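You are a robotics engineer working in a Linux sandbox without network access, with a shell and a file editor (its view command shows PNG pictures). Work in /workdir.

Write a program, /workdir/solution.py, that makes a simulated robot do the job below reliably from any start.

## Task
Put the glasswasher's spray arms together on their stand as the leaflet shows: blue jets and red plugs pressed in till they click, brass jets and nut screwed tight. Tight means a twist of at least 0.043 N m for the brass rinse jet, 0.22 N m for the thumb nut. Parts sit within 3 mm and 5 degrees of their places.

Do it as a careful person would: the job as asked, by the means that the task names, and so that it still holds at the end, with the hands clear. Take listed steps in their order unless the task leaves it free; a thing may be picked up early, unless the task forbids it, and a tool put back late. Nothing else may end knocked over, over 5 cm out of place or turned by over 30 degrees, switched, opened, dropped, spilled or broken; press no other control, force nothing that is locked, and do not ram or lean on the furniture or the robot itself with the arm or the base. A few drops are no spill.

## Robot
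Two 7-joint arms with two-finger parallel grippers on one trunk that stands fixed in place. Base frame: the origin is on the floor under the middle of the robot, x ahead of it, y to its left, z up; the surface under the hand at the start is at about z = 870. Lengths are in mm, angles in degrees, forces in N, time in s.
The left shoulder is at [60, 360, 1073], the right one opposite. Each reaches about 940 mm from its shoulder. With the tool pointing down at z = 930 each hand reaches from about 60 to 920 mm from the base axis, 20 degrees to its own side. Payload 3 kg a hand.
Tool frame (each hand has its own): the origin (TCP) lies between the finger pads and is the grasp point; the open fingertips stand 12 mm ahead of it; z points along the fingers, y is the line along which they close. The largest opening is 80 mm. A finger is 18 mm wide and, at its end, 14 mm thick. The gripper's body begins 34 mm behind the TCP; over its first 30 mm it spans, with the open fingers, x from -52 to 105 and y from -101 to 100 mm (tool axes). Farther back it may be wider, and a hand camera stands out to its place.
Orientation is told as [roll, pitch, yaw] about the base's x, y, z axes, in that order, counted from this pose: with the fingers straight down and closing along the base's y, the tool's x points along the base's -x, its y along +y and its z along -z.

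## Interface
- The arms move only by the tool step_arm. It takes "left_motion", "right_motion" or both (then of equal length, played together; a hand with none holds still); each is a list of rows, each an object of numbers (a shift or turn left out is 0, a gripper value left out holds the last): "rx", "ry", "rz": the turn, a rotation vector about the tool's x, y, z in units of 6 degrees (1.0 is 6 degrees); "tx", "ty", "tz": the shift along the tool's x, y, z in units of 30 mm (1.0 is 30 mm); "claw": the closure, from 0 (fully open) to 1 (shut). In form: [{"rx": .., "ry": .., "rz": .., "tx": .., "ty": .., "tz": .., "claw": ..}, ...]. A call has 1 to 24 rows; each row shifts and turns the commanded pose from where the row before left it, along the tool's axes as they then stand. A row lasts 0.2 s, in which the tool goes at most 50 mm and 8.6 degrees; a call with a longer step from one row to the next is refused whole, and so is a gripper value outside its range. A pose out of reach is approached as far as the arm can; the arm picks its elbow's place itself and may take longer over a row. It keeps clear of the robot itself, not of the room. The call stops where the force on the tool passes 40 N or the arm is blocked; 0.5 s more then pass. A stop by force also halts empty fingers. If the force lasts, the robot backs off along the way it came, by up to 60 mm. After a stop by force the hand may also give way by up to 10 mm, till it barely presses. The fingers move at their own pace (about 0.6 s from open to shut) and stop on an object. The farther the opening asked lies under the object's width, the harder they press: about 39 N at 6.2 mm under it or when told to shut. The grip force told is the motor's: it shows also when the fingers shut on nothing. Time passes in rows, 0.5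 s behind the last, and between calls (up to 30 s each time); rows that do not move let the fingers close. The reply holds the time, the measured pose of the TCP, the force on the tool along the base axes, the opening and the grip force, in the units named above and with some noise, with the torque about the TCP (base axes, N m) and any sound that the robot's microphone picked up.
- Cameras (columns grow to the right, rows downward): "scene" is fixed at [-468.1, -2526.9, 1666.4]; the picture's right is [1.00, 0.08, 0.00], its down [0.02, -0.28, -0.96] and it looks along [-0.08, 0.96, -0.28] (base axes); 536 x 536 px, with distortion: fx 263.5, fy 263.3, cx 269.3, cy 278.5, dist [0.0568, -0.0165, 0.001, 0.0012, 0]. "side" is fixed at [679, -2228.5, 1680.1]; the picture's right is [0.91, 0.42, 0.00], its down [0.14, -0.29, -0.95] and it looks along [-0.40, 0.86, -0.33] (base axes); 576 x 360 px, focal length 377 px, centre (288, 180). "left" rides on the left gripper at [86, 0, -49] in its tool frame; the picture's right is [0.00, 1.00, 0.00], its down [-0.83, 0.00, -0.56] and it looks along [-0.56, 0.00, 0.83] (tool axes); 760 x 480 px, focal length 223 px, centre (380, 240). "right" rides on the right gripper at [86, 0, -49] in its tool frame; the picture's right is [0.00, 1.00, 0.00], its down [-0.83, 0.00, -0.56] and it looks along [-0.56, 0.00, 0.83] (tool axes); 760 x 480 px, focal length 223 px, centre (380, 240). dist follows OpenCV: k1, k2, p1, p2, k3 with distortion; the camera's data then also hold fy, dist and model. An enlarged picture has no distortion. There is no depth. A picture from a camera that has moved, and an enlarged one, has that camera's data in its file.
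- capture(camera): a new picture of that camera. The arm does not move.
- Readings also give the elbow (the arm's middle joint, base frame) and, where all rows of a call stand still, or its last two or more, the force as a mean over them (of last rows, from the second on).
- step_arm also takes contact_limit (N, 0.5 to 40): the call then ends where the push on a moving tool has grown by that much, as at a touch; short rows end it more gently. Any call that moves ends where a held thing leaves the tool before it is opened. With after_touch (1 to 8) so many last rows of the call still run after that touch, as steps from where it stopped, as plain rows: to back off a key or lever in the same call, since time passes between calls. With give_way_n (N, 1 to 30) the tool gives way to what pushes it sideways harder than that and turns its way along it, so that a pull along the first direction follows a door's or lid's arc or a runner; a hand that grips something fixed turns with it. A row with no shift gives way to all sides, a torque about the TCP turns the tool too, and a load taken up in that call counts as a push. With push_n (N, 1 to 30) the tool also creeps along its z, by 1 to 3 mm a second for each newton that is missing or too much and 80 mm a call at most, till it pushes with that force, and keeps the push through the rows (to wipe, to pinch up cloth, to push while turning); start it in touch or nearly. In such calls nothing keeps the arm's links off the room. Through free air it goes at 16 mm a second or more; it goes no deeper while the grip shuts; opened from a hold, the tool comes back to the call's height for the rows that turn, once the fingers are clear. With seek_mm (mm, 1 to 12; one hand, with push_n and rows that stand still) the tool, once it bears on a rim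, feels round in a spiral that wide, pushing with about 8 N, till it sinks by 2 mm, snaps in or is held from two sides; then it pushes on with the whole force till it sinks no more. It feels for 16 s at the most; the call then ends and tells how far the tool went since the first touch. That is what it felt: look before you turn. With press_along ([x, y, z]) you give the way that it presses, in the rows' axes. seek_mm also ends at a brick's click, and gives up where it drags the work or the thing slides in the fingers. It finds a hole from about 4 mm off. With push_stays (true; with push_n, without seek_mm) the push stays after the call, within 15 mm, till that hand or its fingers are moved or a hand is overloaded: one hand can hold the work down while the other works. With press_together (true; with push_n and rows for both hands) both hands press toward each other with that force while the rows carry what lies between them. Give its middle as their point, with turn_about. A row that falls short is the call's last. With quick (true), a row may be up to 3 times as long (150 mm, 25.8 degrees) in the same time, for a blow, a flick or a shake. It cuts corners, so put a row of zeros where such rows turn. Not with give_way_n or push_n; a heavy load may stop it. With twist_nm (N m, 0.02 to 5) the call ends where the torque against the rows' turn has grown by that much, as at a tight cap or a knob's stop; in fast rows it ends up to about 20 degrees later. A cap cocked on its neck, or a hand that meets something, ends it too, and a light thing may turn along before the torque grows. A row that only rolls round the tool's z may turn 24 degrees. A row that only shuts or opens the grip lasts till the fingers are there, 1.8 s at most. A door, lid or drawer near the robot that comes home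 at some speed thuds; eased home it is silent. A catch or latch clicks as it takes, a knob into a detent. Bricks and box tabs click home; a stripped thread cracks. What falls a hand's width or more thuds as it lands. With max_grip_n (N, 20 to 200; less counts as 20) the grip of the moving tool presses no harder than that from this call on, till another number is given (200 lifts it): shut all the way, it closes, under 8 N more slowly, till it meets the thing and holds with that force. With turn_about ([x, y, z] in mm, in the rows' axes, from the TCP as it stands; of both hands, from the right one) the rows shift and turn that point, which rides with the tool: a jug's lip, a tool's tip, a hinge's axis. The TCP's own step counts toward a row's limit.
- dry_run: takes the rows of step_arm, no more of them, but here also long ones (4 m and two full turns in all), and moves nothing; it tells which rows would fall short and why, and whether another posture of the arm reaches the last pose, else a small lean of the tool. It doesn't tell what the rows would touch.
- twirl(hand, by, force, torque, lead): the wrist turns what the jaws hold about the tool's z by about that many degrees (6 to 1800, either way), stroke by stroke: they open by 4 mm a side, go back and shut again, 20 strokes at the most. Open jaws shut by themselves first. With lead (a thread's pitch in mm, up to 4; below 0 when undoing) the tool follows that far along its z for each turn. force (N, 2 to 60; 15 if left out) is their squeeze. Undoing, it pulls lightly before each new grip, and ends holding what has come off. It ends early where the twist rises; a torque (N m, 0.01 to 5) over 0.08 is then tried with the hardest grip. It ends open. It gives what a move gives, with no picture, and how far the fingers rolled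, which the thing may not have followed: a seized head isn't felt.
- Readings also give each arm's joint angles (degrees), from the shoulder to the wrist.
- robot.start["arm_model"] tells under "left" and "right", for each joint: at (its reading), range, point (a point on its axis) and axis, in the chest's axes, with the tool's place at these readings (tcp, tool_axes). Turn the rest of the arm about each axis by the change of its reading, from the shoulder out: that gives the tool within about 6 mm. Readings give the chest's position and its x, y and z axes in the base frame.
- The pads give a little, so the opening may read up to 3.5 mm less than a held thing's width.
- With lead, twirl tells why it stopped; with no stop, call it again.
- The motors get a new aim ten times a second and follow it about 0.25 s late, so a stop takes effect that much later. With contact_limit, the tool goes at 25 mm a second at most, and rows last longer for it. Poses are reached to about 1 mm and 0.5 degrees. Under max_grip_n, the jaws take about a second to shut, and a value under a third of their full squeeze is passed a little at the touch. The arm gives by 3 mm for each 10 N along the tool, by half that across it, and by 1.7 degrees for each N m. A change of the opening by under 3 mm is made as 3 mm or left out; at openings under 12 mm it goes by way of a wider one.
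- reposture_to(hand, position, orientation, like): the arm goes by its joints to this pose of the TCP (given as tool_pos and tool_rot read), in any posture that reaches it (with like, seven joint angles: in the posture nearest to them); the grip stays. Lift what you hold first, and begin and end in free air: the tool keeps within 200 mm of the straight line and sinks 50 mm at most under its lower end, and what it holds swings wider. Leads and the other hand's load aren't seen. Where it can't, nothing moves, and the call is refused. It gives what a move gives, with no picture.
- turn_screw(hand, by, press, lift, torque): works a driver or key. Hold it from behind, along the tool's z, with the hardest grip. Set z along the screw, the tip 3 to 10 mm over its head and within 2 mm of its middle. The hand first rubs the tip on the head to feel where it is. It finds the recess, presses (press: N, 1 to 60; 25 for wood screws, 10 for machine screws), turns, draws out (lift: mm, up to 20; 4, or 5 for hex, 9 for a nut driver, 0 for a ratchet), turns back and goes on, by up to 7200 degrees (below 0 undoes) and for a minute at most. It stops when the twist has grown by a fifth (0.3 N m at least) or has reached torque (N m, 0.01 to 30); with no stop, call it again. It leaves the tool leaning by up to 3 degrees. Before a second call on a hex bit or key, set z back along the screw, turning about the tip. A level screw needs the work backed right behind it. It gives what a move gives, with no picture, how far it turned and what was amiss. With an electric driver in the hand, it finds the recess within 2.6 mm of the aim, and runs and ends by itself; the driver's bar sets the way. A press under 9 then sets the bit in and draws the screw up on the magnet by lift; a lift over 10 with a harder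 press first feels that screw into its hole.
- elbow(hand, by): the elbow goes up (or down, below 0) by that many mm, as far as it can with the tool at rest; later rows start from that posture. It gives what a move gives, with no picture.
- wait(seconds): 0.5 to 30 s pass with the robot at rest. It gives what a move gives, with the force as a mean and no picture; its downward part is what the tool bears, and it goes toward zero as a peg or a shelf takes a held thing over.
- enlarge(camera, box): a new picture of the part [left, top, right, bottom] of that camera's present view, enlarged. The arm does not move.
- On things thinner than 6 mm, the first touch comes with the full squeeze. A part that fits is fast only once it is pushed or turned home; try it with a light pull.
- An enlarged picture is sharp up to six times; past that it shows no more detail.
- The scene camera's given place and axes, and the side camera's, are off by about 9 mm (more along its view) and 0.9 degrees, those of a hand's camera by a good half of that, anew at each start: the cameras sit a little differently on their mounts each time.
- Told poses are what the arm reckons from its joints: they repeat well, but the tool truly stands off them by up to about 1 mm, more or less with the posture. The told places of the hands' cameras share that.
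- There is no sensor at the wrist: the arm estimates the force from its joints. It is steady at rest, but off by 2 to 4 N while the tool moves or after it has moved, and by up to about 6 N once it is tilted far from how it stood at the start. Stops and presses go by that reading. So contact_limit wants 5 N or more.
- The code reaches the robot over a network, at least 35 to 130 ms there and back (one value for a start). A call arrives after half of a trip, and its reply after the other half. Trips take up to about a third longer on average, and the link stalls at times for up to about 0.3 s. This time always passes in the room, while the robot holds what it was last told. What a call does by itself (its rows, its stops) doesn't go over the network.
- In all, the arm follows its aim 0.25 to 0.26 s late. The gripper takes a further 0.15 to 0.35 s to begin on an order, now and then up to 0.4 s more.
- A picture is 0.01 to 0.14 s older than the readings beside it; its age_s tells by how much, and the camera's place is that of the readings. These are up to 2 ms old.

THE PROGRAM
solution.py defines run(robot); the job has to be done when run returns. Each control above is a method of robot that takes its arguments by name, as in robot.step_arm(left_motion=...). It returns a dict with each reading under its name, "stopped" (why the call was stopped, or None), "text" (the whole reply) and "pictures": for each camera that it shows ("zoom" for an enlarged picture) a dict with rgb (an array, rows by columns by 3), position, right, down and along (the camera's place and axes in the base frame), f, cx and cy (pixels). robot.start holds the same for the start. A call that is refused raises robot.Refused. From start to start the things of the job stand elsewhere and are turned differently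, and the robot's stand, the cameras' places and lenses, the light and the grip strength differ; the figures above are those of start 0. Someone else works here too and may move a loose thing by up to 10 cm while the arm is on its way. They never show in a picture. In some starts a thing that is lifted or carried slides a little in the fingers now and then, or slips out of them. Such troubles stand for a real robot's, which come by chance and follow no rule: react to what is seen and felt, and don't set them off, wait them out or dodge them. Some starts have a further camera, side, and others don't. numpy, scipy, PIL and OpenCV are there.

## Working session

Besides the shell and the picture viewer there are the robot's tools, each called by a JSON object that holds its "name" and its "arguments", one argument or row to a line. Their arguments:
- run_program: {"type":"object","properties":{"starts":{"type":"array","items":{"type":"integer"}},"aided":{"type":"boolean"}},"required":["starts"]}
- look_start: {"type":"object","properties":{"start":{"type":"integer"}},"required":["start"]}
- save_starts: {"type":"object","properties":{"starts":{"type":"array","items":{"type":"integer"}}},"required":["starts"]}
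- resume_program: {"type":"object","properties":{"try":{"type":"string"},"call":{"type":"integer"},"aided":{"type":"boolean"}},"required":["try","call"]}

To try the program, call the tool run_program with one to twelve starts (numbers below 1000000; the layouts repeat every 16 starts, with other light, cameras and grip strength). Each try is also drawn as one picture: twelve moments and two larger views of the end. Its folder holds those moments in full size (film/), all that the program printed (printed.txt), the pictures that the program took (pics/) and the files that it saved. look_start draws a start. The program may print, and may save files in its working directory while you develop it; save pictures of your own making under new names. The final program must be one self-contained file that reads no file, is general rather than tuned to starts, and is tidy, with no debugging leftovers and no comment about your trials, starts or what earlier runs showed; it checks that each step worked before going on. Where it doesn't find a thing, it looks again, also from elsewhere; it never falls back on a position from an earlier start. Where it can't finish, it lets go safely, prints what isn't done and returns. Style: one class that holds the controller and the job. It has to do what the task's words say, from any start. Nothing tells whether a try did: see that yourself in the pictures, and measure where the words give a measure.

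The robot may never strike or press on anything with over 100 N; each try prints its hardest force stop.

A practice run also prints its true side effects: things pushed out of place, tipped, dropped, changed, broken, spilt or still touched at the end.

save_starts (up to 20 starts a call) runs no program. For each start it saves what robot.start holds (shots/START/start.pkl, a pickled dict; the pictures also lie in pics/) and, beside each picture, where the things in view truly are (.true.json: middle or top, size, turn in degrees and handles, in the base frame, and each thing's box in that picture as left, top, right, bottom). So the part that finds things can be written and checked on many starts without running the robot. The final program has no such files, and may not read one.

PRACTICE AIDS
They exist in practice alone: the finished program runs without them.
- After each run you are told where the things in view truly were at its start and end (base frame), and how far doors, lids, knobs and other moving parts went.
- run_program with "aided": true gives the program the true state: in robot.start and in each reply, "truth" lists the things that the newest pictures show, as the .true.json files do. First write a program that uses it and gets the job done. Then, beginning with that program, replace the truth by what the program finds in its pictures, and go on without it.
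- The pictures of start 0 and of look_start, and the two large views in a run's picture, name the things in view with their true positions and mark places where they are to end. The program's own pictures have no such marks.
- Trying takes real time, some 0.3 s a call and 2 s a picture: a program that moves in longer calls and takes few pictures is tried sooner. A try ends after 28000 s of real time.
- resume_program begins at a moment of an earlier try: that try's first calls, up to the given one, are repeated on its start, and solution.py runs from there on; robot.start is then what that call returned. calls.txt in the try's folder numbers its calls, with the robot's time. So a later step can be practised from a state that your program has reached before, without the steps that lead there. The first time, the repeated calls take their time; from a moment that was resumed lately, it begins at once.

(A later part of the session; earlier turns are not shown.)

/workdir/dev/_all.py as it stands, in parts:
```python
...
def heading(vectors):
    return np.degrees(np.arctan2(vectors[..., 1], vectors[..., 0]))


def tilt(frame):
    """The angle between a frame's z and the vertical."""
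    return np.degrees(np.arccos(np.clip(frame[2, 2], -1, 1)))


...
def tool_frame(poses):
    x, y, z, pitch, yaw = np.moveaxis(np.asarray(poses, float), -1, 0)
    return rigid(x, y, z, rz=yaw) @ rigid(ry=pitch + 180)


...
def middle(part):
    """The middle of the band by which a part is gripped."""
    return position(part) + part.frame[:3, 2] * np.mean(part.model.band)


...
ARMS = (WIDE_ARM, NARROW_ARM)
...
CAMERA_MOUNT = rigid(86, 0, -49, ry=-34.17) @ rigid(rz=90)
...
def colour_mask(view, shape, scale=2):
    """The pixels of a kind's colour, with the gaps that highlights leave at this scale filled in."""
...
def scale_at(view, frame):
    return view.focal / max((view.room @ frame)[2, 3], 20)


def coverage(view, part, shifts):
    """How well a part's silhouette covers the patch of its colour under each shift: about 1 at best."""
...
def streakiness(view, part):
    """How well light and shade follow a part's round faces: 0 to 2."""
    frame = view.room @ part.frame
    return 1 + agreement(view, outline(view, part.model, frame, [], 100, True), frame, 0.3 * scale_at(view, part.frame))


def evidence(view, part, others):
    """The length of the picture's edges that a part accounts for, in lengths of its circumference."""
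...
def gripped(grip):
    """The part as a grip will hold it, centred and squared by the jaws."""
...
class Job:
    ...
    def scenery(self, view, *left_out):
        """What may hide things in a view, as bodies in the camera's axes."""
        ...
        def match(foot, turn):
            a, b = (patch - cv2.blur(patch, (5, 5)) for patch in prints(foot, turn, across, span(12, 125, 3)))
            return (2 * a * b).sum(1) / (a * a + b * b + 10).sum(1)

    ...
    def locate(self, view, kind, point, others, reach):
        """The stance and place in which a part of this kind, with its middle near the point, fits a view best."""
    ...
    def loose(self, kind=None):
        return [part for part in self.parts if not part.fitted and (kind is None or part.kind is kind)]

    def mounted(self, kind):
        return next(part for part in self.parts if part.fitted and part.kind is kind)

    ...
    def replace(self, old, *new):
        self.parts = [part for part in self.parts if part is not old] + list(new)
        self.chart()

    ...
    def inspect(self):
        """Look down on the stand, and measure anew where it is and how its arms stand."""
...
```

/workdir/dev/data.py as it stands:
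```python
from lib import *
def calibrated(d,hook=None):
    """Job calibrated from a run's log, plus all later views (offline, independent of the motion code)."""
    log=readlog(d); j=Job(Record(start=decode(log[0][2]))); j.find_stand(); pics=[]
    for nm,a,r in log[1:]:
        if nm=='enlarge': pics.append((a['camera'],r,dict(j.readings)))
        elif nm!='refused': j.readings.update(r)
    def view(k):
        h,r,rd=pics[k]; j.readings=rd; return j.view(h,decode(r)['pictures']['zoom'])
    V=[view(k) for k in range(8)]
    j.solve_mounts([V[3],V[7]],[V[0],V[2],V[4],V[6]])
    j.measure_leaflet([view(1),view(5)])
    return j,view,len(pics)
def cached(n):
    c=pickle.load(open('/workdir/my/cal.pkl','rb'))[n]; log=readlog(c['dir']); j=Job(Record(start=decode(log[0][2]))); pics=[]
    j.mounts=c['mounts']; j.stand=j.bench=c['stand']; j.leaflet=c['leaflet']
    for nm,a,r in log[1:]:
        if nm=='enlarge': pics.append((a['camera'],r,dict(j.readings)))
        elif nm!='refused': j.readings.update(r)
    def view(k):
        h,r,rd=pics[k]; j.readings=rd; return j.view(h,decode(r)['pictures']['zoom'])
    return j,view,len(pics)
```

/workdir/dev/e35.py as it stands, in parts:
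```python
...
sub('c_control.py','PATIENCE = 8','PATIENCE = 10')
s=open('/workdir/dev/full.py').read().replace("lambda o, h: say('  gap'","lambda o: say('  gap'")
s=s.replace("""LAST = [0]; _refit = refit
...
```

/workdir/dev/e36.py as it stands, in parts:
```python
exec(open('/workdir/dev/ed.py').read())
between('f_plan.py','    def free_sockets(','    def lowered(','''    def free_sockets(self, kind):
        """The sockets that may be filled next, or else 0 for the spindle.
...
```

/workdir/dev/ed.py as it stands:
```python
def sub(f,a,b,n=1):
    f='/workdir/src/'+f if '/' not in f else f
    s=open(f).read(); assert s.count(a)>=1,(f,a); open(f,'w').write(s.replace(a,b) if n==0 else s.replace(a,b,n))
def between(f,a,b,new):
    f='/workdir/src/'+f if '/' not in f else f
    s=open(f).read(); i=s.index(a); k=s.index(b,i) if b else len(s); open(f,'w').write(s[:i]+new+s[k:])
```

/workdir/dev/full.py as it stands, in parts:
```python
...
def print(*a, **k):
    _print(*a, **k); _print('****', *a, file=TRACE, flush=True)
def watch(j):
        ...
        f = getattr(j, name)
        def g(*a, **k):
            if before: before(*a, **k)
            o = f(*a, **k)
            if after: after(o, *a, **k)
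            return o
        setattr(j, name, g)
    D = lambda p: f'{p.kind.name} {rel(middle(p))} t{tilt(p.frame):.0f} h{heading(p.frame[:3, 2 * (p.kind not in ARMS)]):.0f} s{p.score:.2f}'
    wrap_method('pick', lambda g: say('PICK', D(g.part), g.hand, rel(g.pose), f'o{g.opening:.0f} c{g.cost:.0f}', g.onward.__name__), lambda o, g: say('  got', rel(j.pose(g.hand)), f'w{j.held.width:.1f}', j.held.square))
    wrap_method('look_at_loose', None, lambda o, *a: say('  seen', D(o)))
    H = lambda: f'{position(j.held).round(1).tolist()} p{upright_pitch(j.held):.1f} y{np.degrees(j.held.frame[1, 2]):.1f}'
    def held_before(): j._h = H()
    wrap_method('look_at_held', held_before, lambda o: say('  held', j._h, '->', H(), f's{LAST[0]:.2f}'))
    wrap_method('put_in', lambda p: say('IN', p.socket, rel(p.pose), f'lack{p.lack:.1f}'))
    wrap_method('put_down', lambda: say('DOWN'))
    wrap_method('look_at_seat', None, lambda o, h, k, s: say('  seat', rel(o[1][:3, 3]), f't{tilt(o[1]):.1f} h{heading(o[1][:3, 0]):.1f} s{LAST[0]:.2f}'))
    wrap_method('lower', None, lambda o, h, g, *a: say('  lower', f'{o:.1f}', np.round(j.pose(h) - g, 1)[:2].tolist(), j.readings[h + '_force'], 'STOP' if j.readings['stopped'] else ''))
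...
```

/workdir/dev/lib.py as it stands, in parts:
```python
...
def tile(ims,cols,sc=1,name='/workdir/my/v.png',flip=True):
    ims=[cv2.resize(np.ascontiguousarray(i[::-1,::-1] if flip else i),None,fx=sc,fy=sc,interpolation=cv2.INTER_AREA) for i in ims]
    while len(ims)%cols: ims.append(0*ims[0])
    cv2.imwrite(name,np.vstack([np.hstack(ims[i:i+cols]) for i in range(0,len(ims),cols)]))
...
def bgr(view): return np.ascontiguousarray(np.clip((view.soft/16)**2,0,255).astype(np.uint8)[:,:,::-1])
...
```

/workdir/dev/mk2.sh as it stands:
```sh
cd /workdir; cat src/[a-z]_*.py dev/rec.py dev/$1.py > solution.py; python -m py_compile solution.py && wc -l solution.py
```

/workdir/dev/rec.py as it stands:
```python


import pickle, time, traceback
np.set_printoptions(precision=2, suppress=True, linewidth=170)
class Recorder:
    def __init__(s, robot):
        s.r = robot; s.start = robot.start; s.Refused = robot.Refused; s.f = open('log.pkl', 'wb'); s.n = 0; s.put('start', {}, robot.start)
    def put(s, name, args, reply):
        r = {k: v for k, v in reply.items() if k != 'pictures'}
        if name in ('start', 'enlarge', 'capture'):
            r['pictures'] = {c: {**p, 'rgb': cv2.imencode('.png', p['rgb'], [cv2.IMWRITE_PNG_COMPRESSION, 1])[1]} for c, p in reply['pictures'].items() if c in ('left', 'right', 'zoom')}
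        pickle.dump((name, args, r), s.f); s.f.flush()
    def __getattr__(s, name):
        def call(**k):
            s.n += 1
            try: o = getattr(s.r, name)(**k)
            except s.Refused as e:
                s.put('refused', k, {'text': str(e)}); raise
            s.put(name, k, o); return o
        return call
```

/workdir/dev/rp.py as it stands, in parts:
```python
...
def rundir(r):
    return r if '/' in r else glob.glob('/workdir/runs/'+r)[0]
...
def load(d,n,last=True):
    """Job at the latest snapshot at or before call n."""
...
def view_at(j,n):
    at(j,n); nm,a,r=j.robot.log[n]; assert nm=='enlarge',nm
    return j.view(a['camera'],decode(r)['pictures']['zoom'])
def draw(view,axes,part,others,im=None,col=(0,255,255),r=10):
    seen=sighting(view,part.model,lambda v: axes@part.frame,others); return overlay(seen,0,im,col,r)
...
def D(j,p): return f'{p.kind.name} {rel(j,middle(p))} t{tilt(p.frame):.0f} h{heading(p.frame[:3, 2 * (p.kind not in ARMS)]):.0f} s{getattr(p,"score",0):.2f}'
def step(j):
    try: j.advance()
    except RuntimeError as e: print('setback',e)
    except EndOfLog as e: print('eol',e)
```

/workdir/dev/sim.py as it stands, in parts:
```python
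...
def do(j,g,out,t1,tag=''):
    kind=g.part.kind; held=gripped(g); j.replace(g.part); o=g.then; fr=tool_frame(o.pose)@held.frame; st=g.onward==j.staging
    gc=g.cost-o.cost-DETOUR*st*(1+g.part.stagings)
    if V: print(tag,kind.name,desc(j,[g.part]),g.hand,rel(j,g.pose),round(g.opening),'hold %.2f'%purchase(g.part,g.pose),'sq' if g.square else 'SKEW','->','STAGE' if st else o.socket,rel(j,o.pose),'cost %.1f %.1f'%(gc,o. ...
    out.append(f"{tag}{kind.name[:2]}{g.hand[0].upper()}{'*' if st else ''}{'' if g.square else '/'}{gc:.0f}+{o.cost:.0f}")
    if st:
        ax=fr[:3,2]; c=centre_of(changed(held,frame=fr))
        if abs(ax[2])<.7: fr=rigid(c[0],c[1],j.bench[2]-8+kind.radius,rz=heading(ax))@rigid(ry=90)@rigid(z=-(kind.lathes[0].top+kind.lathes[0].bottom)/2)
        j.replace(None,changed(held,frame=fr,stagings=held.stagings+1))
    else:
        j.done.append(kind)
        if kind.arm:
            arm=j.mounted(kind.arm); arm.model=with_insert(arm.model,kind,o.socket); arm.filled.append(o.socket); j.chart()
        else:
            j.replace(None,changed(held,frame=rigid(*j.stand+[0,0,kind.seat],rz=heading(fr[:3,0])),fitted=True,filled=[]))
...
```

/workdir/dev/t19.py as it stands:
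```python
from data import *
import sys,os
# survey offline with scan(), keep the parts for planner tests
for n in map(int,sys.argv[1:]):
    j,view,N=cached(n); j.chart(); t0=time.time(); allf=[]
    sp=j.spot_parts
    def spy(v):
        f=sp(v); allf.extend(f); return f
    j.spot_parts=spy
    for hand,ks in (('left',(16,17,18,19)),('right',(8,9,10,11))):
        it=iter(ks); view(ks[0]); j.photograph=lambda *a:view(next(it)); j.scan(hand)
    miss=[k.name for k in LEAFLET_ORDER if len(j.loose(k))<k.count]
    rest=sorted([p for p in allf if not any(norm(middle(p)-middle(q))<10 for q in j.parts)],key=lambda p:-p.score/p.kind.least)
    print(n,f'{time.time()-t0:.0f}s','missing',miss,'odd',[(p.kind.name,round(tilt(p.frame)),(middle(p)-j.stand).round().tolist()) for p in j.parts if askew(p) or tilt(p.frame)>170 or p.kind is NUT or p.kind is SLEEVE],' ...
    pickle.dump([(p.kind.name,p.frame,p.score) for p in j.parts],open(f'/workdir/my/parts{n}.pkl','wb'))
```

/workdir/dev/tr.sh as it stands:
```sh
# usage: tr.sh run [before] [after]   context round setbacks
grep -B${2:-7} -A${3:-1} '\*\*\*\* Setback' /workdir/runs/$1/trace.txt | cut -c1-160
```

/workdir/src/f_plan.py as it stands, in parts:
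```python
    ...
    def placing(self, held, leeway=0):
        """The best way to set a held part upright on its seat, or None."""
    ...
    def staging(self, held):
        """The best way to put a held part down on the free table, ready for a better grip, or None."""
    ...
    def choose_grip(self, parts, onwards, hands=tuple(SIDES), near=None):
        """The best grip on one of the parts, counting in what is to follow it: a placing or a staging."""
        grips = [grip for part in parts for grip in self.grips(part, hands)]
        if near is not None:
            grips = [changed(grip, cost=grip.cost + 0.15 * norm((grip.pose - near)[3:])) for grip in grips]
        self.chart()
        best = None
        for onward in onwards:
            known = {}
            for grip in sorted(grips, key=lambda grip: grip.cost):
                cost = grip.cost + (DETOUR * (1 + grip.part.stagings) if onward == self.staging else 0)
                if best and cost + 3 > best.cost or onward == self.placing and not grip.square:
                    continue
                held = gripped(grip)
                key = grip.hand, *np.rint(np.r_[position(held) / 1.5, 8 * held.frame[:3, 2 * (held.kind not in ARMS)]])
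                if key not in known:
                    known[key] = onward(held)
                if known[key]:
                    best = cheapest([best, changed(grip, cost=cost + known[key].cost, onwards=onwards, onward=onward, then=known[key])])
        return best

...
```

```bash
cd /workdir; export OMP_NUM_THREADS=1; python - <<'E'
exec(open('/workdir/dev/ed.py').read())
sub('f_plan.py',"onwards=onwards, onward=onward, then=known[key])])","onwards=onwards)])")
s=open('/workdir/dev/data.py').read().replace("j.mounts=c['mounts'];","j.mounts={h:CAMERA_MOUNT@m for h,m in c['mounts'].items()};"); open('/workdir/dev/data.py','w').write(s)
s=open('/workdir/dev/sim.py').read().replace("""    kind=g.part.kind; held=gripped(g); j.replace(g.part); o=g.then; fr=tool_frame(o.pose)@held.frame; st=g.onward==j.staging
""","""    kind=g.part.kind; held=gripped(g); j.replace(g.part); o=j.placing in g.onwards and j.placing(held,1.2); st=not o; o=o or j.staging(held); fr=tool_frame(o.pose)@held.frame
"""); open('/workdir/dev/sim.py','w').write(s)
s=open('/workdir/dev/full.py').read().replace(", g.onward.__name__)",")"); open('/workdir/dev/full.py','w').write(s)
E
cd dev; (python sim.py 8 9 10 11 > ../my/o1.txt 2>&1 & python sim.py 12 13 14 15 > ../my/o2.txt 2>&1; wait); cat ../my/o1.txt ../my/o2.txt
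```

```text
8 [ 706. -126.] 86s whR0+3 pre-brR*/18+4 wiL6+4 blL*0+3 blR9+3 blL*0+3 blR9+4 blL*/3+4 blL8+6 blL*/3+4 blL8+5 blR*/4+4 blR8+5 blR*8+4 blL7+6 reL1+3 reR12+4 grR1+2 naR1+1 brR5+4 brR9+4 brR*/7+4 brR6+4 brR*/8+3 brL7+6 waR1+2 thR2+0
9 [605. -26.] 82s whR0+3 pre-blL*/7+4 wiL0+3 blL*0+3 blL7+6 blL10+4 blL*1+3 blL7+7 blR7+7 blL*2+4 blR7+5 blR*/5+4 blR7+7 reL2+3 reL2+4 grR3+2 naR1+0 brR5+3 brR*0+4 brR5+7 brR10+4 brR*7+4 brL5+3 waR0+1 thR1+0
10 [705. -74.] 79s whR0+3 pre-blL*/3+5 wiL3+3 blR7+4 blL9+4 blL8+5 blL*0+3 blL7+8 blL*1+5 blR7+7 blL*6+5 blR7+8 reL1+3 reL4+8 grR0+1 naR2+1 brR0+2 brR*0+3 brR5+5 brR*/3+3 brR6+5 brR*/4+4 brL6+4 waR1+2 thR0+0
11 [655. -75.] 93s whR0+3 pre-blL*1+4 pre-blR*1+5 wiL1+3 blL2+1 blR7+3 blR7+6 blL*0+3 blL7+4 blL*/3+4 blL7+5 blL*/5+3 blR7+5 reL1+3 reL2+11 grR1+2 naR1+1 brR2+1 brR*/3+5 brL6+4 brR*/4+4 brR5+4 brR*/5+3 brL5+3 waR1+2 thR1+0
12 [605.  24.] 101s whR0+3 pre-blL*/5+4 pre-blL*/4+4 pre-blL*/8+4 wiL1+3 blL7+6 blL7+5 blL*0+3 blL7+7 blL*0+5 blR8+6 blR10+6 blL*5+5 blR8+8 reL2+3 reL2+4 grR0+2 naR1+0 brR6+3 brR*/5+3 brL5+5 brR*/5+4 brR7+5 brL*8+4 brL5+3 waR0+2 thR2+0
13 [606.  25.] 83s whR1+3 wiL1+3 blL*0+3 blL*1+3 blL7+6 blL7+8 blL*3+5 blL7+6 blL*/5+4 blR7+7 blL*5+4 blR8+5 blL*/10+4 blR8+7 reL1+3 reL1+6 grR1+2 naR1+0 brR2+1 brR*0+4 brL6+5 brR*/4+4 brR5+5 brR*/6+3 brL7+5 waR0+3 thR0+0
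14 [ 605. -125.] 83s whR0+3 pre-brR*1+3 pre-blR*3+4 wiL0+4 blR2+3 blL2+2 blL*0+3 blR8+4 blR7+8 blL*/4+3 blR7+5 blL*/5+4 blL7+5 reL2+3 reR4+3 grR0+1 naR1+0 brR5+3 brR4+10 brR*/6+3 brL7+7 brR*/5+4 brR5+4 waR1+2 thR7+0
15 [ 706. -125.] 121s whR0+3 pre-blR*1+3 pre-blR*/4+4 pre-blR*5+3 pre-brR*/8+4 wiL6+4 blR7+3 blR8+4 blR7+7 blL*1+4 blL*1+5 blL7+9 blL7+7 blL*/5+4 blL8+6 reL2+3 reR11+6 grR0+1 naR2+1 brR6+3 brR*0+4 brL5+4 brR*0+3 brR6+4 brR*3+4 brL5+3 waR1+2 thR0+0
```

```bash
cd /workdir; export OMP_NUM_THREADS=1; python -m pyflakes dev/_all.py 2>&1 | head; cat > dev/u14.py <<'E'
exec(open('/workdir/dev/rp.py').read())
d=sys.argv[1]
for n in map(int,sys.argv[2:]):
    j=load(d,n)
    for p in j.parts: p.fast=False
    t=time.time(); n0=j.robot.n; k=len(j.done); step(j); print(d,n0,'->',j.robot.n,len(j.done)-k,j.held and j.held.kind.name,j.pending and j.pending.kind.name,f'{time.time()-t:.0f}s',flush=True)
E
grep -n "IN \|PICK\|screw\|press " runs/021_start4/trace.txt | sed -n '1,12p;58,64p' | cut -c1-60; grep -n "shifted\|does not show" -B3 runs/021_start6/trace.txt | head -12 | cut -c1-130
```

```text
python3.13: No module named pyflakes
2:[38 63s] PICK white ring [4.3, -124.8, 13.2] t0 h5 s0.86 r
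6:[46 94s] IN 0 [0.2, 0.1, 96.4, 0.3, 39.7] lack44.2
13:[55 104s] PICK blue jet [87.6, 94.3, 7.6] t90 h48 s0.77 l
21:[72 148s] PICK blue jet [17.8, 93.7, 7.7] t90 h160 s0.40 
29:[89 191s] PICK blue jet [-18.5, 199.4, 7.5] t90 h53 s0.75
37:[104 224s] PICK brass jet [201.9, -164.3, -0.4] t90 h-103
45:[122 263s] PICK wide arm [135.3, 179.5, 11.2] t0 h90 s0.6
49:[133 290s] IN 0 [-0.0, 0.1, 96.4, -24.9, -69.9] lack26.6
55:[142 300s] PICK blue jet [-270.7, 2.5, -0.5] t90 h30 s0.6
60:[157 331s] IN -45.5 [-3.5, -51.6, 86.7, -40.3, 60.0] lack
66:[174 352s]   press right True
69:[178 355s] PICK blue jet [-216.5, 73.5, -0.5] t89 h45 s0.
303:[690 1670s]   screw right True
90-[221 376s]   held [1.5, 0.0, 15.1] p-40.1 y-0.0 -> [8.1, 0.4, 18.5] p-44.4 y-2.2 s0.41
91-[223 379s]   lower -0.3 [0.4, 0.2] [-2.1, 0.7, 3.4] 
92-[229 386s]   seat [-0.1, 105.7, 71.2] t0.2 h89.5 s0.64
93:**** Setback: the blue jet does not show in its place.
94-[232 389s]   inspect [0. 0. 0.] ['89.1/1.2'] s0.48
95-[236 392s]   seat [-0.2, 105.8, 71.3] t0.2 h89.8 s0.66
96:**** Setback: the blue jet does not show in its place.
97-[239 395s]   inspect [0. 0. 0.] ['89.2/1.5'] s0.49
98-[243 399s]   seat [-0.2, 106.0, 71.3] t0.2 h89.7 s0.66
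99:**** Setback: the blue jet does not show in its place.
```

```bash
cd /workdir; export OMP_NUM_THREADS=1; (python dev/u14.py 021_start4 38 46 53 133 157 166 170 508 520 > my/o1.txt 2>&1 & cat > dev/u15.py <<'E'
exec(open('/workdir/dev/rp.py').read())
import re
# inspect on all logged inspections of start 5; survey views after the toppled jet
d='021_start5'; tr=open(rundir(d)+'/trace.txt').read()
for m in list(re.finditer(r'\[(\d+) \d+s\]   inspect (.*)',tr))[2:9]:
    n=int(m[1]); j=load(d,n); j.stand=j.bench; v=view_at(j,n); j.travel=lambda *a:None; j.photograph=lambda *a:v
    try: j.inspect(); print(n,m[2],'->',j.stand-j.bench,[f'{heading(j.mounted(k).frame[:3,0]):.1f}/{tilt(j.mounted(k).frame):.1f}' for k in ARMS if k in j.done])
    except RuntimeError as e: print(n,e)
E
python dev/u15.py > my/o2.txt 2>&1; wait); cat my/o1.txt my/o2.txt; cd dev; python t19.py 3 9 | cut -c1-300
```

```text
setback the right hand did not get through: out of reach
021_start4 38 -> 43 0 None None 2s
021_start4 46 -> 54 0 None white ring 0s
021_start4 46 -> 54 0 None white ring 0s
021_start4 133 -> 141 0 None wide arm 0s
021_start4 157 -> 166 0 None blue jet 0s
021_start4 166 -> 178 1 None None 0s
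021_start4 166 -> 178 1 None None 0s
021_start4 508 -> 517 0 None brass jet 0s
021_start4 517 -> 530 1 None None 0s
624 [-3.7 -0.2 -0. ] ['84.3/2.8', '81.9/0.9'] s0.38 -> [0. 0. 0.] ['84.6/0.4', '80.1/0.4']
644 [ 1.  -0.3 -0. ] ['84.7/0.2', '80.0/0.2'] s0.65 -> [0. 0. 0.] ['84.6/0.1', '80.0/0.2']
688 [-3.6  0.1 -0. ] ['83.2/0.7', '77.9/0.5'] s0.44 -> [0. 0. 0.] ['84.5/0.3', '75.9/0.1']
695 [-3.6  0.1 -0. ] ['83.7/1.3', '78.0/0.3'] s0.48 -> [0. 0. 0.] ['84.6/0.6', '76.0/0.3']
702 [-0.1  0.6 -0. ] ['84.6/0.6', '75.9/0.5'] s0.62 -> [0. 0. 0.] ['84.5/0.6', '75.9/0.4']
764 [-0.1  0.6 -0. ] ['84.4/0.5', '74.4/0.5'] s0.64 -> [0. 0. 0.] ['84.3/0.4', '74.3/0.4']
767 [-3.8  0.4 -0. ] ['83.1/0.8', '76.3/0.6'] s0.45 -> [0. 0. 0.] ['84.4/0.4', '74.3/0.4']
3 41s missing [] odd [('green sleeve', 0, [22.0, -177.0, 11.0]), ('thumb nut', 90, [90.0, -364.0, 9.0])] min (1.01, 'thumb nut') rest [('brass jet', 2.39), ('blue jet', 0.76)]
9 54s missing [] odd [('thumb nut', 1, [78.0, -330.0, 12.0]), ('green sleeve', 22, [192.0, -238.0, 7.0])] min (1.51, 'narrow arm') rest [('thumb nut', 0.79), ('washer', 0.76)]
```

```bash
cd /workdir/dev; export OMP_NUM_THREADS=1; sed -e "s/^    pickle.dump.*/    print([(p.kind.name,(middle(p)-j.stand).round().tolist(),round(tilt(p.frame)),round(float(p.score),2)) for p in allf if p.kind is BRASS_JET])/" t19.py > t19b.py; python t19b.py 3 | tail -1; cd ..; sh dev/mk2.sh full
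```

```text
[('brass jet', [65.0, -166.0, 14.0], 0, 0.68), ('brass jet', [65.0, -166.0, 14.0], 0, 0.63), ('brass jet', [65.0, -166.0, 14.0], 0, 0.4), ('brass jet', [40.0, -320.0, 8.0], 90, 0.7), ('brass jet', [40.0, -320.0, 8.0], 90, 0.64), ('brass jet', [65.0, -164.0, 14.0], 0, 0.6), ('brass jet', [176.0, -246.0, 8.0], 90, 0.85), ('brass jet', [175.0, -200.0, 9.0], 60, 0.02), ('brass jet', [182.0, -247.0, -0.0], 90, 0.79), ('brass jet', [176.0, -246.0, 8.0], 90, 0.8), ('brass jet', [159.0, -207.0, 11.0], 0, 0.0), ('brass jet', [178.0, -202.0, 8.0], 29, 0.0), ('brass jet', [177.0, -198.0, 8.0], 89, 0.83), ('brass jet', [65.0, -165.0, 14.0], 0, 0.8), ('brass jet', [182.0, -197.0, -0.0], 88, 0.84), ('brass jet', [177.0, -198.0, 8.0], 87, 0.83)]
1848 solution.py
```

{"name": "run_program", "arguments": {
  "starts": [8,9,10,11]
}}

```text
start 8: the program ran to its end; ended at 1718 s after 725 calls; force stops 0; side effects: none; picture: runs/022_start8/film.png
truly, at the start (base frame, mm): thrust ring middle [710.0, -250.0, 891.0], turned -90.0 degrees; wide wash arm middle [840.0, 55.0, 889.0], turned -90.0 degrees; spacer sleeve middle [861.0, -131.0, 889.0], turned 101.0 degrees; narrow rinse arm middle [840.0, -305.0, 887.0], turned -90.0 degrees; spindle washer middle [710.0, -375.0, 888.0], turned -90.0 degrees; push-in jet middle [635.0, 71.0, 885.0], turned 147.0 degrees; push-in jet middle [651.0, 29.0, 885.0], turned 147.0 degrees; push-in jet middle [795.0, -27.0, 885.0], turned 175.0 degrees; push-in jet middle [633.0, 133.0, 885.0], turned -109.0 degrees; push-in jet middle [665.0, 158.0, 885.0], turned -139.0 degrees; push-in jet middle [793.0, -93.0, 885.0], turned 149.0 degrees; flush plug middle [715.0, 175.0, 889.0], turned -90.0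 degrees; flush plug middle [770.0, 175.0, 889.0], turned -90.0 degrees; brass rinse jet middle [900.0, -299.0, 877.0], turned -97.0 degrees; brass rinse jet middle [935.0, -312.0, 877.0], turned -127.0 degrees; brass rinse jet middle [628.0, -302.0, 885.0], turned -65.0 degrees
truly, at the end (base frame, mm): thrust ring middle [705.0, -125.0, 922.0], turned -76.0 degrees; wide wash arm middle [705.0, -125.0, 937.0], turned -90.0 degrees; spacer sleeve middle [706.0, -125.0, 959.0], turned 99.0 degrees; narrow rinse arm middle [705.0, -125.0, 979.0], turned -180.0 degrees; spindle washer middle [705.0, -125.0, 989.0], turned -60.0 degrees; push-in jet middle [705.0, -79.0, 953.0], turned 77.0 degrees; push-in jet middle [705.0, -49.0, 953.0], turned 96.0 degrees; push-in jet middle [705.0, -231.0, 953.0], turned -111.0 degrees; push-in jet middle [705.0, -171.0, 953.0], turned -113.0 degrees; push-in jet middle [705.0, -201.0, 953.0], turned -25.0 degrees; push-in jet middle [705.0, -19.0, 953.0], turned 74.0 degrees; flush plug middle [705.0, -262.0, 951.0], turned -74.0 degrees; flush plug middle [705.0, 12.0, 951.0], turned -98.0 degrees; brass rinse jet middle [767.0, -125.0, 993.0], turned 3.0 degrees; brass rinse jet middle [643.0, -125.0, 993.0], turned 107.0 degrees; brass rinse jet middle [837.0, -125.0, 993.0], turned -148.0 degrees
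The spray arms are assembled.
time 1718.3 real 2421 calls 725

start 9: the program ran to its end; ended at 1700 s after 691 calls; force stops 0; side effects: none; picture: runs/022_start9/film.png
truly, at the start (base frame, mm): thrust ring middle [610.0, -150.0, 891.0], turned -90.0 degrees; wide wash arm middle [740.0, 155.0, 889.0], turned -90.0 degrees; spacer sleeve middle [797.0, -264.0, 885.0], turned 157.0 degrees; narrow rinse arm middle [740.0, -205.0, 887.0], turned -90.0 degrees; spindle washer middle [610.0, -275.0, 888.0], turned -90.0 degrees; push-in jet middle [609.0, 322.0, 885.0], turned -144.0 degrees; push-in jet middle [626.0, 375.0, 877.0], turned 25.0 degrees; push-in jet middle [687.0, 91.0, 886.0], turned 116.0 degrees; push-in jet middle [579.0, 247.0, 885.0], turned 155.0 degrees; push-in jet middle [559.0, 81.0, 885.0], turned 166.0 degrees; push-in jet middle [636.0, 152.0, 885.0], turned 161.0 degrees; flush plug middle [615.0, 275.0, 889.0], turned -90.0 degrees; flush plug middle [670.0, 275.0, 889.0], turned -90.0 degrees; brass rinse jet middle [811.0, -27.0, 877.0], turned -66.0 degrees; brass rinse jet middle [626.0, -224.0, 885.0], turned 77.0 degrees; brass rinse jet middle [565.0, -244.0, 885.0], turned 116.0 degrees
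truly, at the end (base frame, mm): thrust ring middle [605.0, -24.0, 922.0], turned -71.0 degrees; wide wash arm middle [605.0, -25.0, 937.0], turned -91.0 degrees; spacer sleeve middle [605.0, -26.0, 959.0], turned -92.0 degrees; narrow rinse arm middle [605.0, -24.0, 979.0], turned -179.0 degrees; spindle washer middle [605.0, -25.0, 989.0], turned -70.0 degrees; push-in jet middle [606.0, 21.0, 953.0], turned 72.0 degrees; push-in jet middle [604.0, -101.0, 953.0], turned -78.0 degrees; push-in jet middle [606.0, 51.0, 953.0], turned 170.0 degrees; push-in jet middle [606.0, 81.0, 953.0], turned 100.0 degrees; push-in jet middle [604.0, -131.0, 953.0], turned -125.0 degrees; push-in jet middle [604.0, -71.0, 953.0], turned 134.0 degrees; flush plug middle [607.0, 112.0, 951.0], turned -111.0 degrees; flush plug middle [603.0, -162.0, 951.0], turned -132.0 degrees; brass rinse jet middle [667.0, -23.0, 993.0], turned -147.0 degrees; brass rinse jet middle [543.0, -26.0, 993.0], turned 152.0 degrees; brass rinse jet middle [737.0, -21.0, 993.0], turned -163.0 degrees
Setback: the blue jet is not where it was.
Setback: the thumb nut is not where it was.
The spray arms are assembled.
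time 1700.3 real 2425 calls 691

start 10: the program ran to its end; ended at 647 s after 293 calls; force stops 0; side effects: none; picture: runs/022_start10/film.png
truly, at the start (base frame, mm): thrust ring middle [710.0, -200.0, 891.0], turned -90.0 degrees; wide wash arm middle [842.0, 148.0, 889.0], turned 84.0 degrees; spacer sleeve middle [710.0, -265.0, 889.0], turned -90.0 degrees; narrow rinse arm middle [840.0, -255.0, 887.0], turned -90.0 degrees; spindle washer middle [710.0, -325.0, 888.0], turned -90.0 degrees; push-in jet middle [641.0, 115.0, 885.0], turned 120.0 degrees; push-in jet middle [664.0, 149.0, 886.0], turned -100.0 degrees; push-in jet middle [692.0, 19.0, 885.0], turned 107.0 degrees; push-in jet middle [627.0, 188.0, 886.0], turned -165.0 degrees; push-in jet middle [649.0, 63.0, 886.0], turned -88.0 degrees; push-in jet middle [808.0, 49.0, 885.0], turned 131.0 degrees; flush plug middle [715.0, 225.0, 889.0], turned -90.0 degrees; flush plug middle [770.0, 225.0, 889.0], turned -90.0 degrees; brass rinse jet middle [793.0, -190.0, 885.0], turned 135.0 degrees; brass rinse jet middle [876.0, -291.0, 886.0], turned 179.0 degrees; brass rinse jet middle [570.0, -276.0, 878.0], turned -129.0 degrees
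truly, at the end (base frame, mm): thrust ring middle [705.0, -76.0, 922.0], turned -76.0 degrees; wide wash arm middle [705.0, -76.0, 937.0], turned 88.0 degrees; spacer sleeve middle [710.0, -265.0, 889.0], turned -90.0 degrees; narrow rinse arm middle [840.0, -255.0, 887.0], turned -90.0 degrees; spindle washer middle [710.0, -325.0, 888.0], turned -90.0 degrees; push-in jet middle [707.0, -30.0, 953.0], turned 133.0 degrees; push-in jet middle [638.0, 205.0, 885.0], turned 128.0 degrees; push-in jet middle [704.0, -122.0, 953.0], turned -51.0 degrees; push-in jet middle [617.0, 185.0, 886.0], turned -165.0 degrees; push-in jet middle [649.0, 63.0, 886.0], turned -88.0 degrees; push-in jet middle [808.0, 49.0, 885.0], turned 131.0 degrees; flush plug middle [715.0, 225.0, 889.0], turned -90.0 degrees; flush plug middle [770.0, 225.0, 889.0], turned -90.0 degrees; brass rinse jet middle [793.0, -190.0, 885.0], turned 135.0 degrees; brass rinse jet middle [876.0, -291.0, 886.0], turned 179.0 degrees; brass rinse jet middle [570.0, -276.0, 878.0], turned -129.0 degrees
Setback: the fingers met something beside the blue jet.
Setback: the blue jet is not where it was.
Setback: the fingers missed the blue jet.
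Setback: the blue jet is not where it was.
Setback: the fingers missed the blue jet.
Setback: the blue jet is not where it was.
Setback: the fingers missed the blue jet.
Setback: the fingers missed the blue jet.
Setback: the fingers missed the blue jet.
Setback: the fingers missed the blue jet.
Not done: 4 x blue jet, 2 x red plug, 1 x green sleeve, 1 x narrow arm, 4 x brass jet, 1 x washer, 1 x thumb nut, setting the arms crosswise.
time 647.4 real 890 calls 293

start 11: the program ran to its end; ended at 1669 s after 697 calls; force stops 0; side effects: none; picture: runs/022_start11/film.png
truly, at the start (base frame, mm): thrust ring middle [660.0, -200.0, 891.0], turned -90.0 degrees; wide wash arm middle [790.0, 105.0, 889.0], turned -90.0 degrees; spacer sleeve middle [634.0, -255.0, 889.0], turned -160.0 degrees; narrow rinse arm middle [790.0, -255.0, 887.0], turned -90.0 degrees; spindle washer middle [660.0, -325.0, 888.0], turned -90.0 degrees; push-in jet middle [595.0, 41.0, 885.0], turned 147.0 degrees; push-in jet middle [744.0, 150.0, 885.0], turned 128.0 degrees; push-in jet middle [702.0, 50.0, 885.0], turned 104.0 degrees; push-in jet middle [637.0, 34.0, 885.0], turned -18.0 degrees; push-in jet middle [590.0, 106.0, 885.0], turned -179.0 degrees; push-in jet middle [720.0, 90.0, 891.0], turned -90.0 degrees; flush plug middle [665.0, 225.0, 889.0], turned -90.0 degrees; flush plug middle [720.0, 225.0, 889.0], turned -90.0 degrees; brass rinse jet middle [749.0, -240.0, 885.0], turned 90.0 degrees; brass rinse jet middle [719.0, -171.0, 885.0], turned 100.0 degrees; brass rinse jet middle [625.0, -319.0, 885.0], turned 104.0 degrees
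truly, at the end (base frame, mm): thrust ring middle [655.0, -75.0, 922.0], turned -83.0 degrees; wide wash arm middle [655.0, -75.0, 937.0], turned -91.0 degrees; spacer sleeve middle [655.0, -75.0, 959.0], turned 177.0 degrees; narrow rinse arm middle [655.0, -75.0, 979.0], turned 0.0 degrees; spindle washer middle [656.0, -75.0, 989.0], turned -80.0 degrees; push-in jet middle [658.0, 31.0, 953.0], turned 167.0 degrees; push-in jet middle [653.0, -181.0, 953.0], turned -36.0 degrees; push-in jet middle [653.0, -151.0, 953.0], turned -89.0 degrees; push-in jet middle [654.0, -121.0, 953.0], turned 175.0 degrees; push-in jet middle [657.0, 1.0, 953.0], turned 168.0 degrees; push-in jet middle [656.0, -29.0, 953.0], turned -122.0 degrees; flush plug middle [659.0, 62.0, 951.0], turned -100.0 degrees; flush plug middle [652.0, -212.0, 951.0], turned -92.0 degrees; brass rinse jet middle [523.0, -76.0, 993.0], turned 43.0 degrees; brass rinse jet middle [717.0, -74.0, 993.0], turned -96.0 degrees; brass rinse jet middle [787.0, -74.0, 993.0], turned -79.0 degrees
Setback: the wide arm is not where it was.
The spray arms are assembled.
time 1669.2 real 2406 calls 697
```

```bash
cd /workdir; sed -n '20,200p' runs/022_start10/trace.txt | cut -c1-150; sh dev/tr.sh 022_start9 3 4; sh dev/tr.sh 022_start11 3 4
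```

```text
[82 200s] in the way []
[82 200s] PICK wide arm [137.9, 222.8, 11.1] t0 h84 s0.64 left [137.9, 222.8, 26.0, -25.0, -66.0] o56 c6
[86 217s]   seen wide arm [137.2, 223.4, 11.4] t0 h84 s0.63
[88 221s]   lower 0.3 [0.3, 0.4] [-0.6, 0.4, 1.7] 
[90 224s]   got [137.1, 223.6, 51.8, -24.9, -66.4] w47.0 True
[90 224s] IN 0 [-0.1, 0.2, 96.4, -24.9, -60.3] lack23.1
[93 228s]   seat [0.1, 0.1, 48.1] t0.1 h0.0 s0.72
[94 228s]   held [10.9, 0.0, 24.0] p-24.9 y-0.0 -> [11.0, 0.2, 24.4] p-25.1 y0.1 s0.54
[96 233s]   lower 0.1 [0.7, 0.0] [-0.7, -0.1, -1.4] 
[99 236s]   seat [0.3, -0.1, 48.2] t0.1 h-0.0 s0.42
[99 236s]   gap 0.21 t0.2 s0.68
[99 236s] PICK blue jet [-163.8, 74.9, -0.5] t90 h76 s0.77 right [-161.9, 82.4, 7.3, 50.0, 76.0] o25 c11
[105 254s]   seen blue jet [-165.2, 75.3, -0.3] t90 h76 s0.85
[107 260s]   lower 0.4 [0.3, -0.0] [-0.9, -0.7, 1.1] 
[109 262s]   got [-163.0, 82.7, 33.0, 50.0, 75.8] w15.1 True
[109 262s] IN -45.5 [4.6, -51.7, 86.0, -40.0, 120.0] lack1.4
[112 267s]   seat [0.4, -45.9, 71.4] t0.3 h90.2 s0.63
[114 269s]   held [2.2, -0.0, 15.0] p-40.0 y0.0 -> [2.5, 0.1, 14.5] p-40.3 y-0.4 s0.59
[116 272s]   lower 0.6 [-0.6, 0.2] [1.2, -0.4, 0.4] 
[122 280s]   seat [-0.3, -45.7, 71.3] t0.2 h89.8 s0.64
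[122 280s]   gap 1.25 t0.5 s0.77
[126 286s]   press right True
[130 289s]   seat [-0.2, -45.5, 71.4] t0.2 h90.5 s0.64
[130 289s]   gap 0.02 t0.8 s0.72
[130 289s] PICK blue jet [-65.7, 188.9, 7.5] t90 h-151 s0.83 left [-72.5, 185.1, 14.9, 55.0, -150.6] o25 c13
[137 308s]   seen blue jet [-65.1, 189.2, 7.6] t90 h-150 s0.81
[139 313s]   lower 0.2 [0.1, 0.6] [-0.1, 1.0, 0.6] 
[141 316s]   got [-71.9, 185.5, 40.6, 55.0, -150.0] w15.1 True
[141 316s] IN 45.5 [-4.8, 52.0, 86.3, -35.0, -60.0] lack2.2
[144 321s]   seat [0.2, 46.7, 71.2] t0.2 h89.9 s0.71
[146 322s]   held [0.8, -0.0, 14.5] p-35.0 y0.0 -> [1.4, 0.0, 13.8] p-35.4 y0.2 s0.57
[148 325s]   lower -0.1 [0.5, 0.5] [-0.5, 2.2, 0.6] 
[154 332s]   seat [0.6, 46.8, 71.4] t0.2 h89.0 s0.70
[154 332s]   gap 1.22 t0.3 s0.81
[158 338s]   press left True
[162 341s]   seat [1.6, 45.7, 71.2] t0.3 h87.9 s0.63
[162 341s]   gap -0.03 t0.3 s0.76
[162 341s] PICK blue jet [-78.1, 263.8, 7.6] t90 h102 s0.83 left [-79.7, 271.4, 15.3, 50.0, 102.0] o25 c13
[167 354s]   seen blue jet [-88.5, 261.9, 7.6] t90 h105 s0.69
[169 359s]   lower 10.5 [0.9, -1.6] [-0.4, 1.9, 3.5] STOP
**** Setback: the fingers met something beside the blue jet.
[175 369s]   inspect [0. 0. 0.] ['88.4/0.5'] s0.59
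[175 369s] PICK blue jet [-39.7, 223.5, 7.5] t90 h-10 s0.91 left [-41.0, 223.7, 15.5, 0.0, -9.9] o25 c13
**** Setback: the blue jet is not where it was.
[186 392s]   inspect [0. 0. 0.] ['88.4/0.4'] s0.60
[194 400s] SURVEY [705.2 -75.1 877.9] missing []
[194 400s] PICK blue jet [-2.6, 56.4, 90.1] t4 h-58 s0.74 left [-4.2, 59.1, 97.2, 0.0, -60.5] o25 c4
[198 439s]   seen blue jet [-3.6, 56.4, 89.7] t2 h-102 s0.42
[200 444s]   lower 0.2 [0.2, 0.2] [0.2, -0.7, 2.5] 
**** Setback: the fingers missed the blue jet.
[208 457s]   inspect [0. 0. 0.] ['88.5/0.5'] s0.59
[208 457s] PICK blue jet [-3.6, 56.4, 89.7] t2 h-102 s0.42 right [-3.6, 56.4, 97.3, 0.0, 116.0] o25 c4
**** Setback: the blue jet is not where it was.
[215 472s]   inspect [0. 0. 0.] ['88.4/0.5'] s0.58
[221 475s] SURVEY [705.2 -75.1 877.9] missing []
[221 475s] PICK blue jet [-2.2, 31.1, 88.7] t0 h55 s0.48 right [-2.2, 31.1, 96.3, 0.0, 69.8] o25 c3
[225 509s]   seen blue jet [-2.9, 32.6, 90.3] t1 h109 s0.37
[227 514s]   lower -1.0 [-0.1, 0.2] [-0.8, -1.3, 0.9] 
**** Setback: the fingers missed the blue jet.
[233 522s]   inspect [0. 0. 0.] ['88.4/0.5'] s0.60
[233 522s] PICK blue jet [-2.9, 32.6, 90.3] t1 h109 s0.37 right [-2.0, 35.4, 99.0, -15.0, 72.4] o25 c5
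**** Setback: the blue jet is not where it was.
[240 534s]   inspect [0. 0. 0.] ['88.4/0.5'] s0.59
[246 537s] SURVEY [705.2 -75.1 877.9] missing []
[246 537s] PICK blue jet [-5.7, -57.2, 90.4] t4 h57 s0.67 right [-5.7, -57.2, 97.7, 5.0, 60.6] o25 c3
[250 576s]   seen blue jet [-7.1, -56.7, 90.6] t2 h91 s0.60
[252 582s]   lower -0.5 [-0.0, 0.2] [-0.4, -0.6, -0.4] 
**** Setback: the fingers missed the blue jet.
[258 589s]   inspect [0. 0. 0.] ['88.4/0.5'] s0.59
[258 589s] PICK blue jet [-7.1, -56.7, 90.6] t2 h91 s0.60 right [-7.1, -56.8, 98.1, -5.0, 41.1] o25 c4
[262 596s]   seen blue jet [-11.0, -54.6, 89.4] t0 h129 s0.35
[264 602s]   lower 0.5 [-0.3, 0.2] [-0.7, 0.5, 0.6] 
**** Setback: the fingers missed the blue jet.
[270 608s]   inspect [0. 0. 0.] ['88.4/0.5'] s0.56
[270 608s] PICK blue jet [-11.0, -54.6, 89.4] t0 h129 s0.35 right [-11.0, -54.6, 98.1, -15.0, 22.1] o25 c4
[274 615s]   seen blue jet [-14.2, -52.2, 87.2] t0 h-39 s0.37
[276 620s]   lower 0.7 [-0.2, -0.2] [-0.2, -0.1, -0.3] 
**** Setback: the fingers missed the blue jet.
[282 627s]   inspect [0. 0. 0.] ['88.4/0.5'] s0.55
[282 627s] PICK blue jet [-14.2, -52.2, 87.2] t0 h-39 s0.37 right [-16.4, -54.3, 95.9, 15.0, 44.7] o25 c5
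[286 634s]   seen blue jet [-9.6, -54.2, 91.4] t4 h72 s0.54
[288 639s]   lower -0.4 [0.5, -0.5] [-0.3, -0.6, 0.8] 
**** Setback: the fingers missed the blue jet.
**** Not done: 4 x blue jet, 2 x red plug, 1 x green sleeve, 1 x narrow arm, 4 x brass jet, 1 x washer, 1 x thumb nut, setting the arms crosswise.
**** time 647.4 real 890 calls 293
[293 522s]   seat [1.7, 106.1, 71.4] t0.1 h88.8 s0.70
[293 522s]   gap 0.08 t0.3 s0.69
[293 522s] PICK blue jet [-45.6, 108.0, 7.6] t90 h78 s0.59 right [-45.8, 106.8, 17.6, 15.0, 167.8] o30 c19
**** Setback: the blue jet is not where it was.
[304 543s]   inspect [0. 0. 0.] ['89.1/0.6'] s0.61
[310 546s] SURVEY [605.3 -25.1 878. ] missing []
[310 546s] PICK blue jet [-45.9, 107.2, 7.6] t90 h78 s0.42 right [-46.2, 106.0, 18.2, 30.0, 167.9] o30 c19
[315 583s]   seen blue jet [-45.7, 107.2, 7.6] t90 h76 s0.79
--
[630 1423s]   seat [-0.1, 0.1, 109.4] t0.1 h0.0 s0.48
[630 1423s]   gap 0.06 t0.2 s0.46
[630 1423s] PICK thumb nut [77.2, -330.7, 12.2] t1 h-83 s0.56 right [77.2, -330.6, 15.5, 0.0, 64.9] o44 c1
**** Setback: the thumb nut is not where it was.
[637 1435s]   inspect [0. 0. 0.] ['89.8/0.9', '90.3/0.4'] s0.63
[643 1438s] SURVEY [605.3 -25.1 878. ] missing []
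[643 1438s] PICK thumb nut [77.5, -330.8, 12.1] t0 h-38 s0.38 right [77.5, -330.8, 15.5, 0.0, -32.9] o44 c1
[647 1458s]   seen thumb nut [77.6, -331.0, 12.2] t0 h-20 s0.64
[87 200s]   lower 0.2 [0.6, 0.3] [-0.1, 2.1, 1.3] 
[89 203s] in the way []
[89 203s] PICK wide arm [135.2, 179.9, 11.1] t0 h90 s0.62 left [135.2, 179.9, 16.2, -5.0, -70.1] o56 c4
**** Setback: the wide arm is not where it was.
[102 233s]   inspect [0. 0. 0.] [] s0.67
[111 242s] SURVEY [655.3 -75.  877.7] missing []
[111 242s] in the way []
[111 242s] PICK wide arm [133.0, 209.7, 11.3] t0 h90 s0.58 left [133.0, 209.7, 15.5, 0.0, -69.9] o56 c4
```

View /workdir/runs/022_start9/film.png

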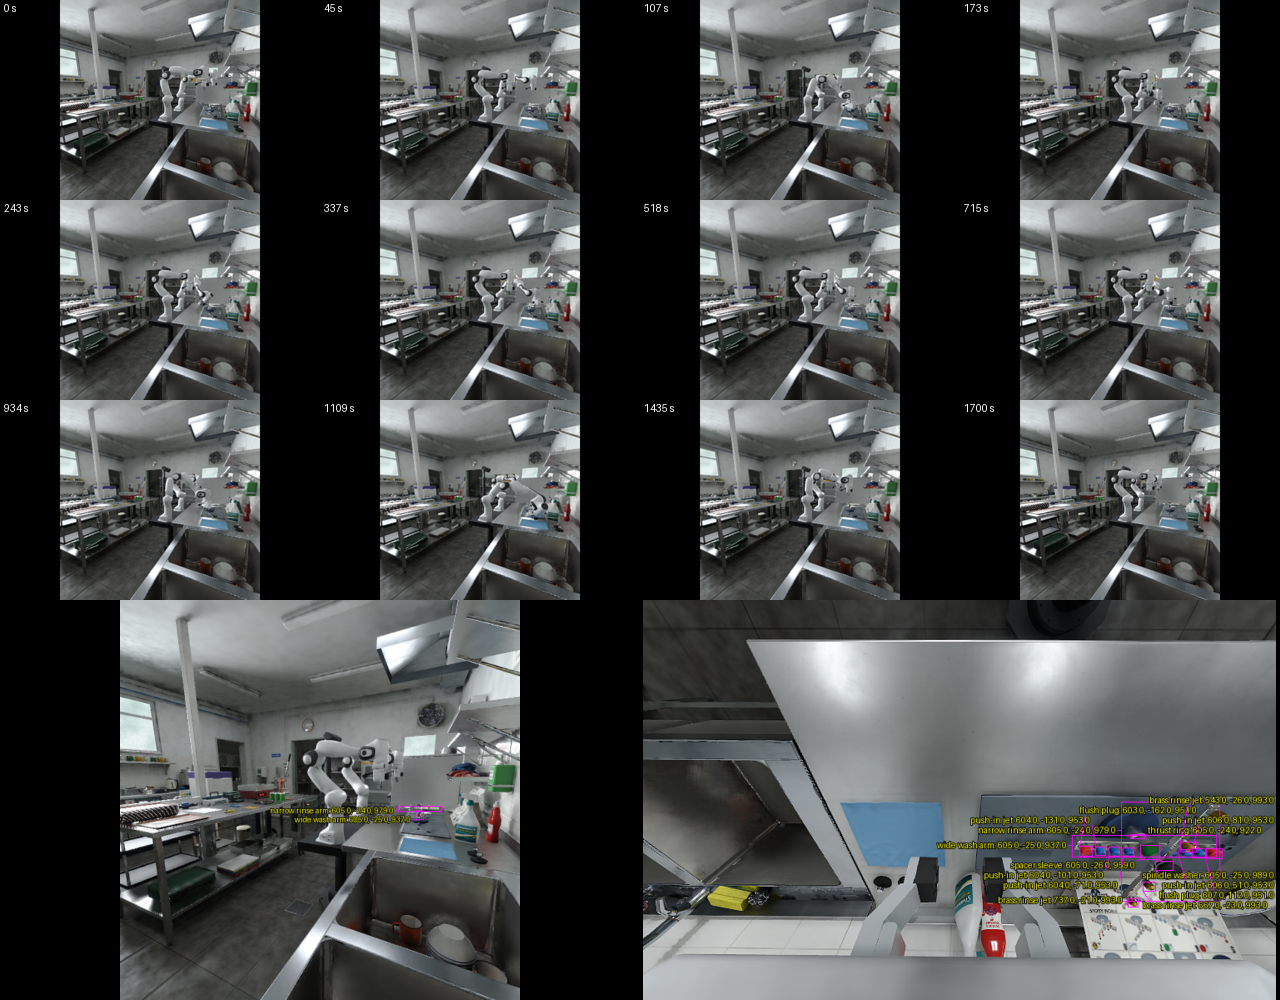

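```bash
cd /workdir; export OMP_NUM_THREADS=1; cat > dev/u16.py <<'E'
exec(open('/workdir/dev/rp.py').read())
import re
ims=[]
for d in sys.argv[1:]:
  tr=open(rundir(d)+'/trace.txt').read().split('\n')
  for i,l in enumerate(tr):
    if 'not where it was' in l:
        m=re.match(r'\[(\d+) \d+s\] PICK (.*?) \[(.*?)\]',[x for x in tr[:i] if 'PICK' in x][-1]); n=int(m[1]); j=load(d,n)
        P=j.stand+eval(m[3]); p=min(j.loose(),key=lambda p:norm(middle(p)-P)); 
        if p.kind in ARMS: continue
        k=next(k for k in range(n+1,n+30) if j.robot.log[k][0]=='enlarge'); v=view_at(j,k); o=j.scenery(v,p)
        f=j.locate(v,p.kind,middle(p),o,9); print(d,n,D(j,p),'->',D(j,f), f'ev{evidence(v,f,o):.2f} cov{coverage(v,f,np.zeros((1,3)))[0]:.2f} st{streakiness(v,f):.2f}'); ims.append(draw(v,v.room,f,[],draw(v,v.room,p,[],None,(0,0,255))))
        im=bgr(v); im[colour_mask(v,p.kind,scale_at(v,p.frame)),1]=255; ims.append(im)
tile(ims,2,0.7)
E
python dev/u16.py 022_start9
```

```text
022_start9 293 blue jet [-45.6, 108.0, 7.6] t90 h78 s0.59 -> blue jet [-36.0, 118.2, 7.7] t90 h-162 s0.20 ev0.18 cov0.87 st1.06
022_start9 630 thumb nut [77.2, -330.7, 12.2] t1 h-83 s0.56 -> thumb nut [76.5, -347.6, 17.9] t71 h-92 s0.18 ev0.06 cov0.91 st1.14
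```

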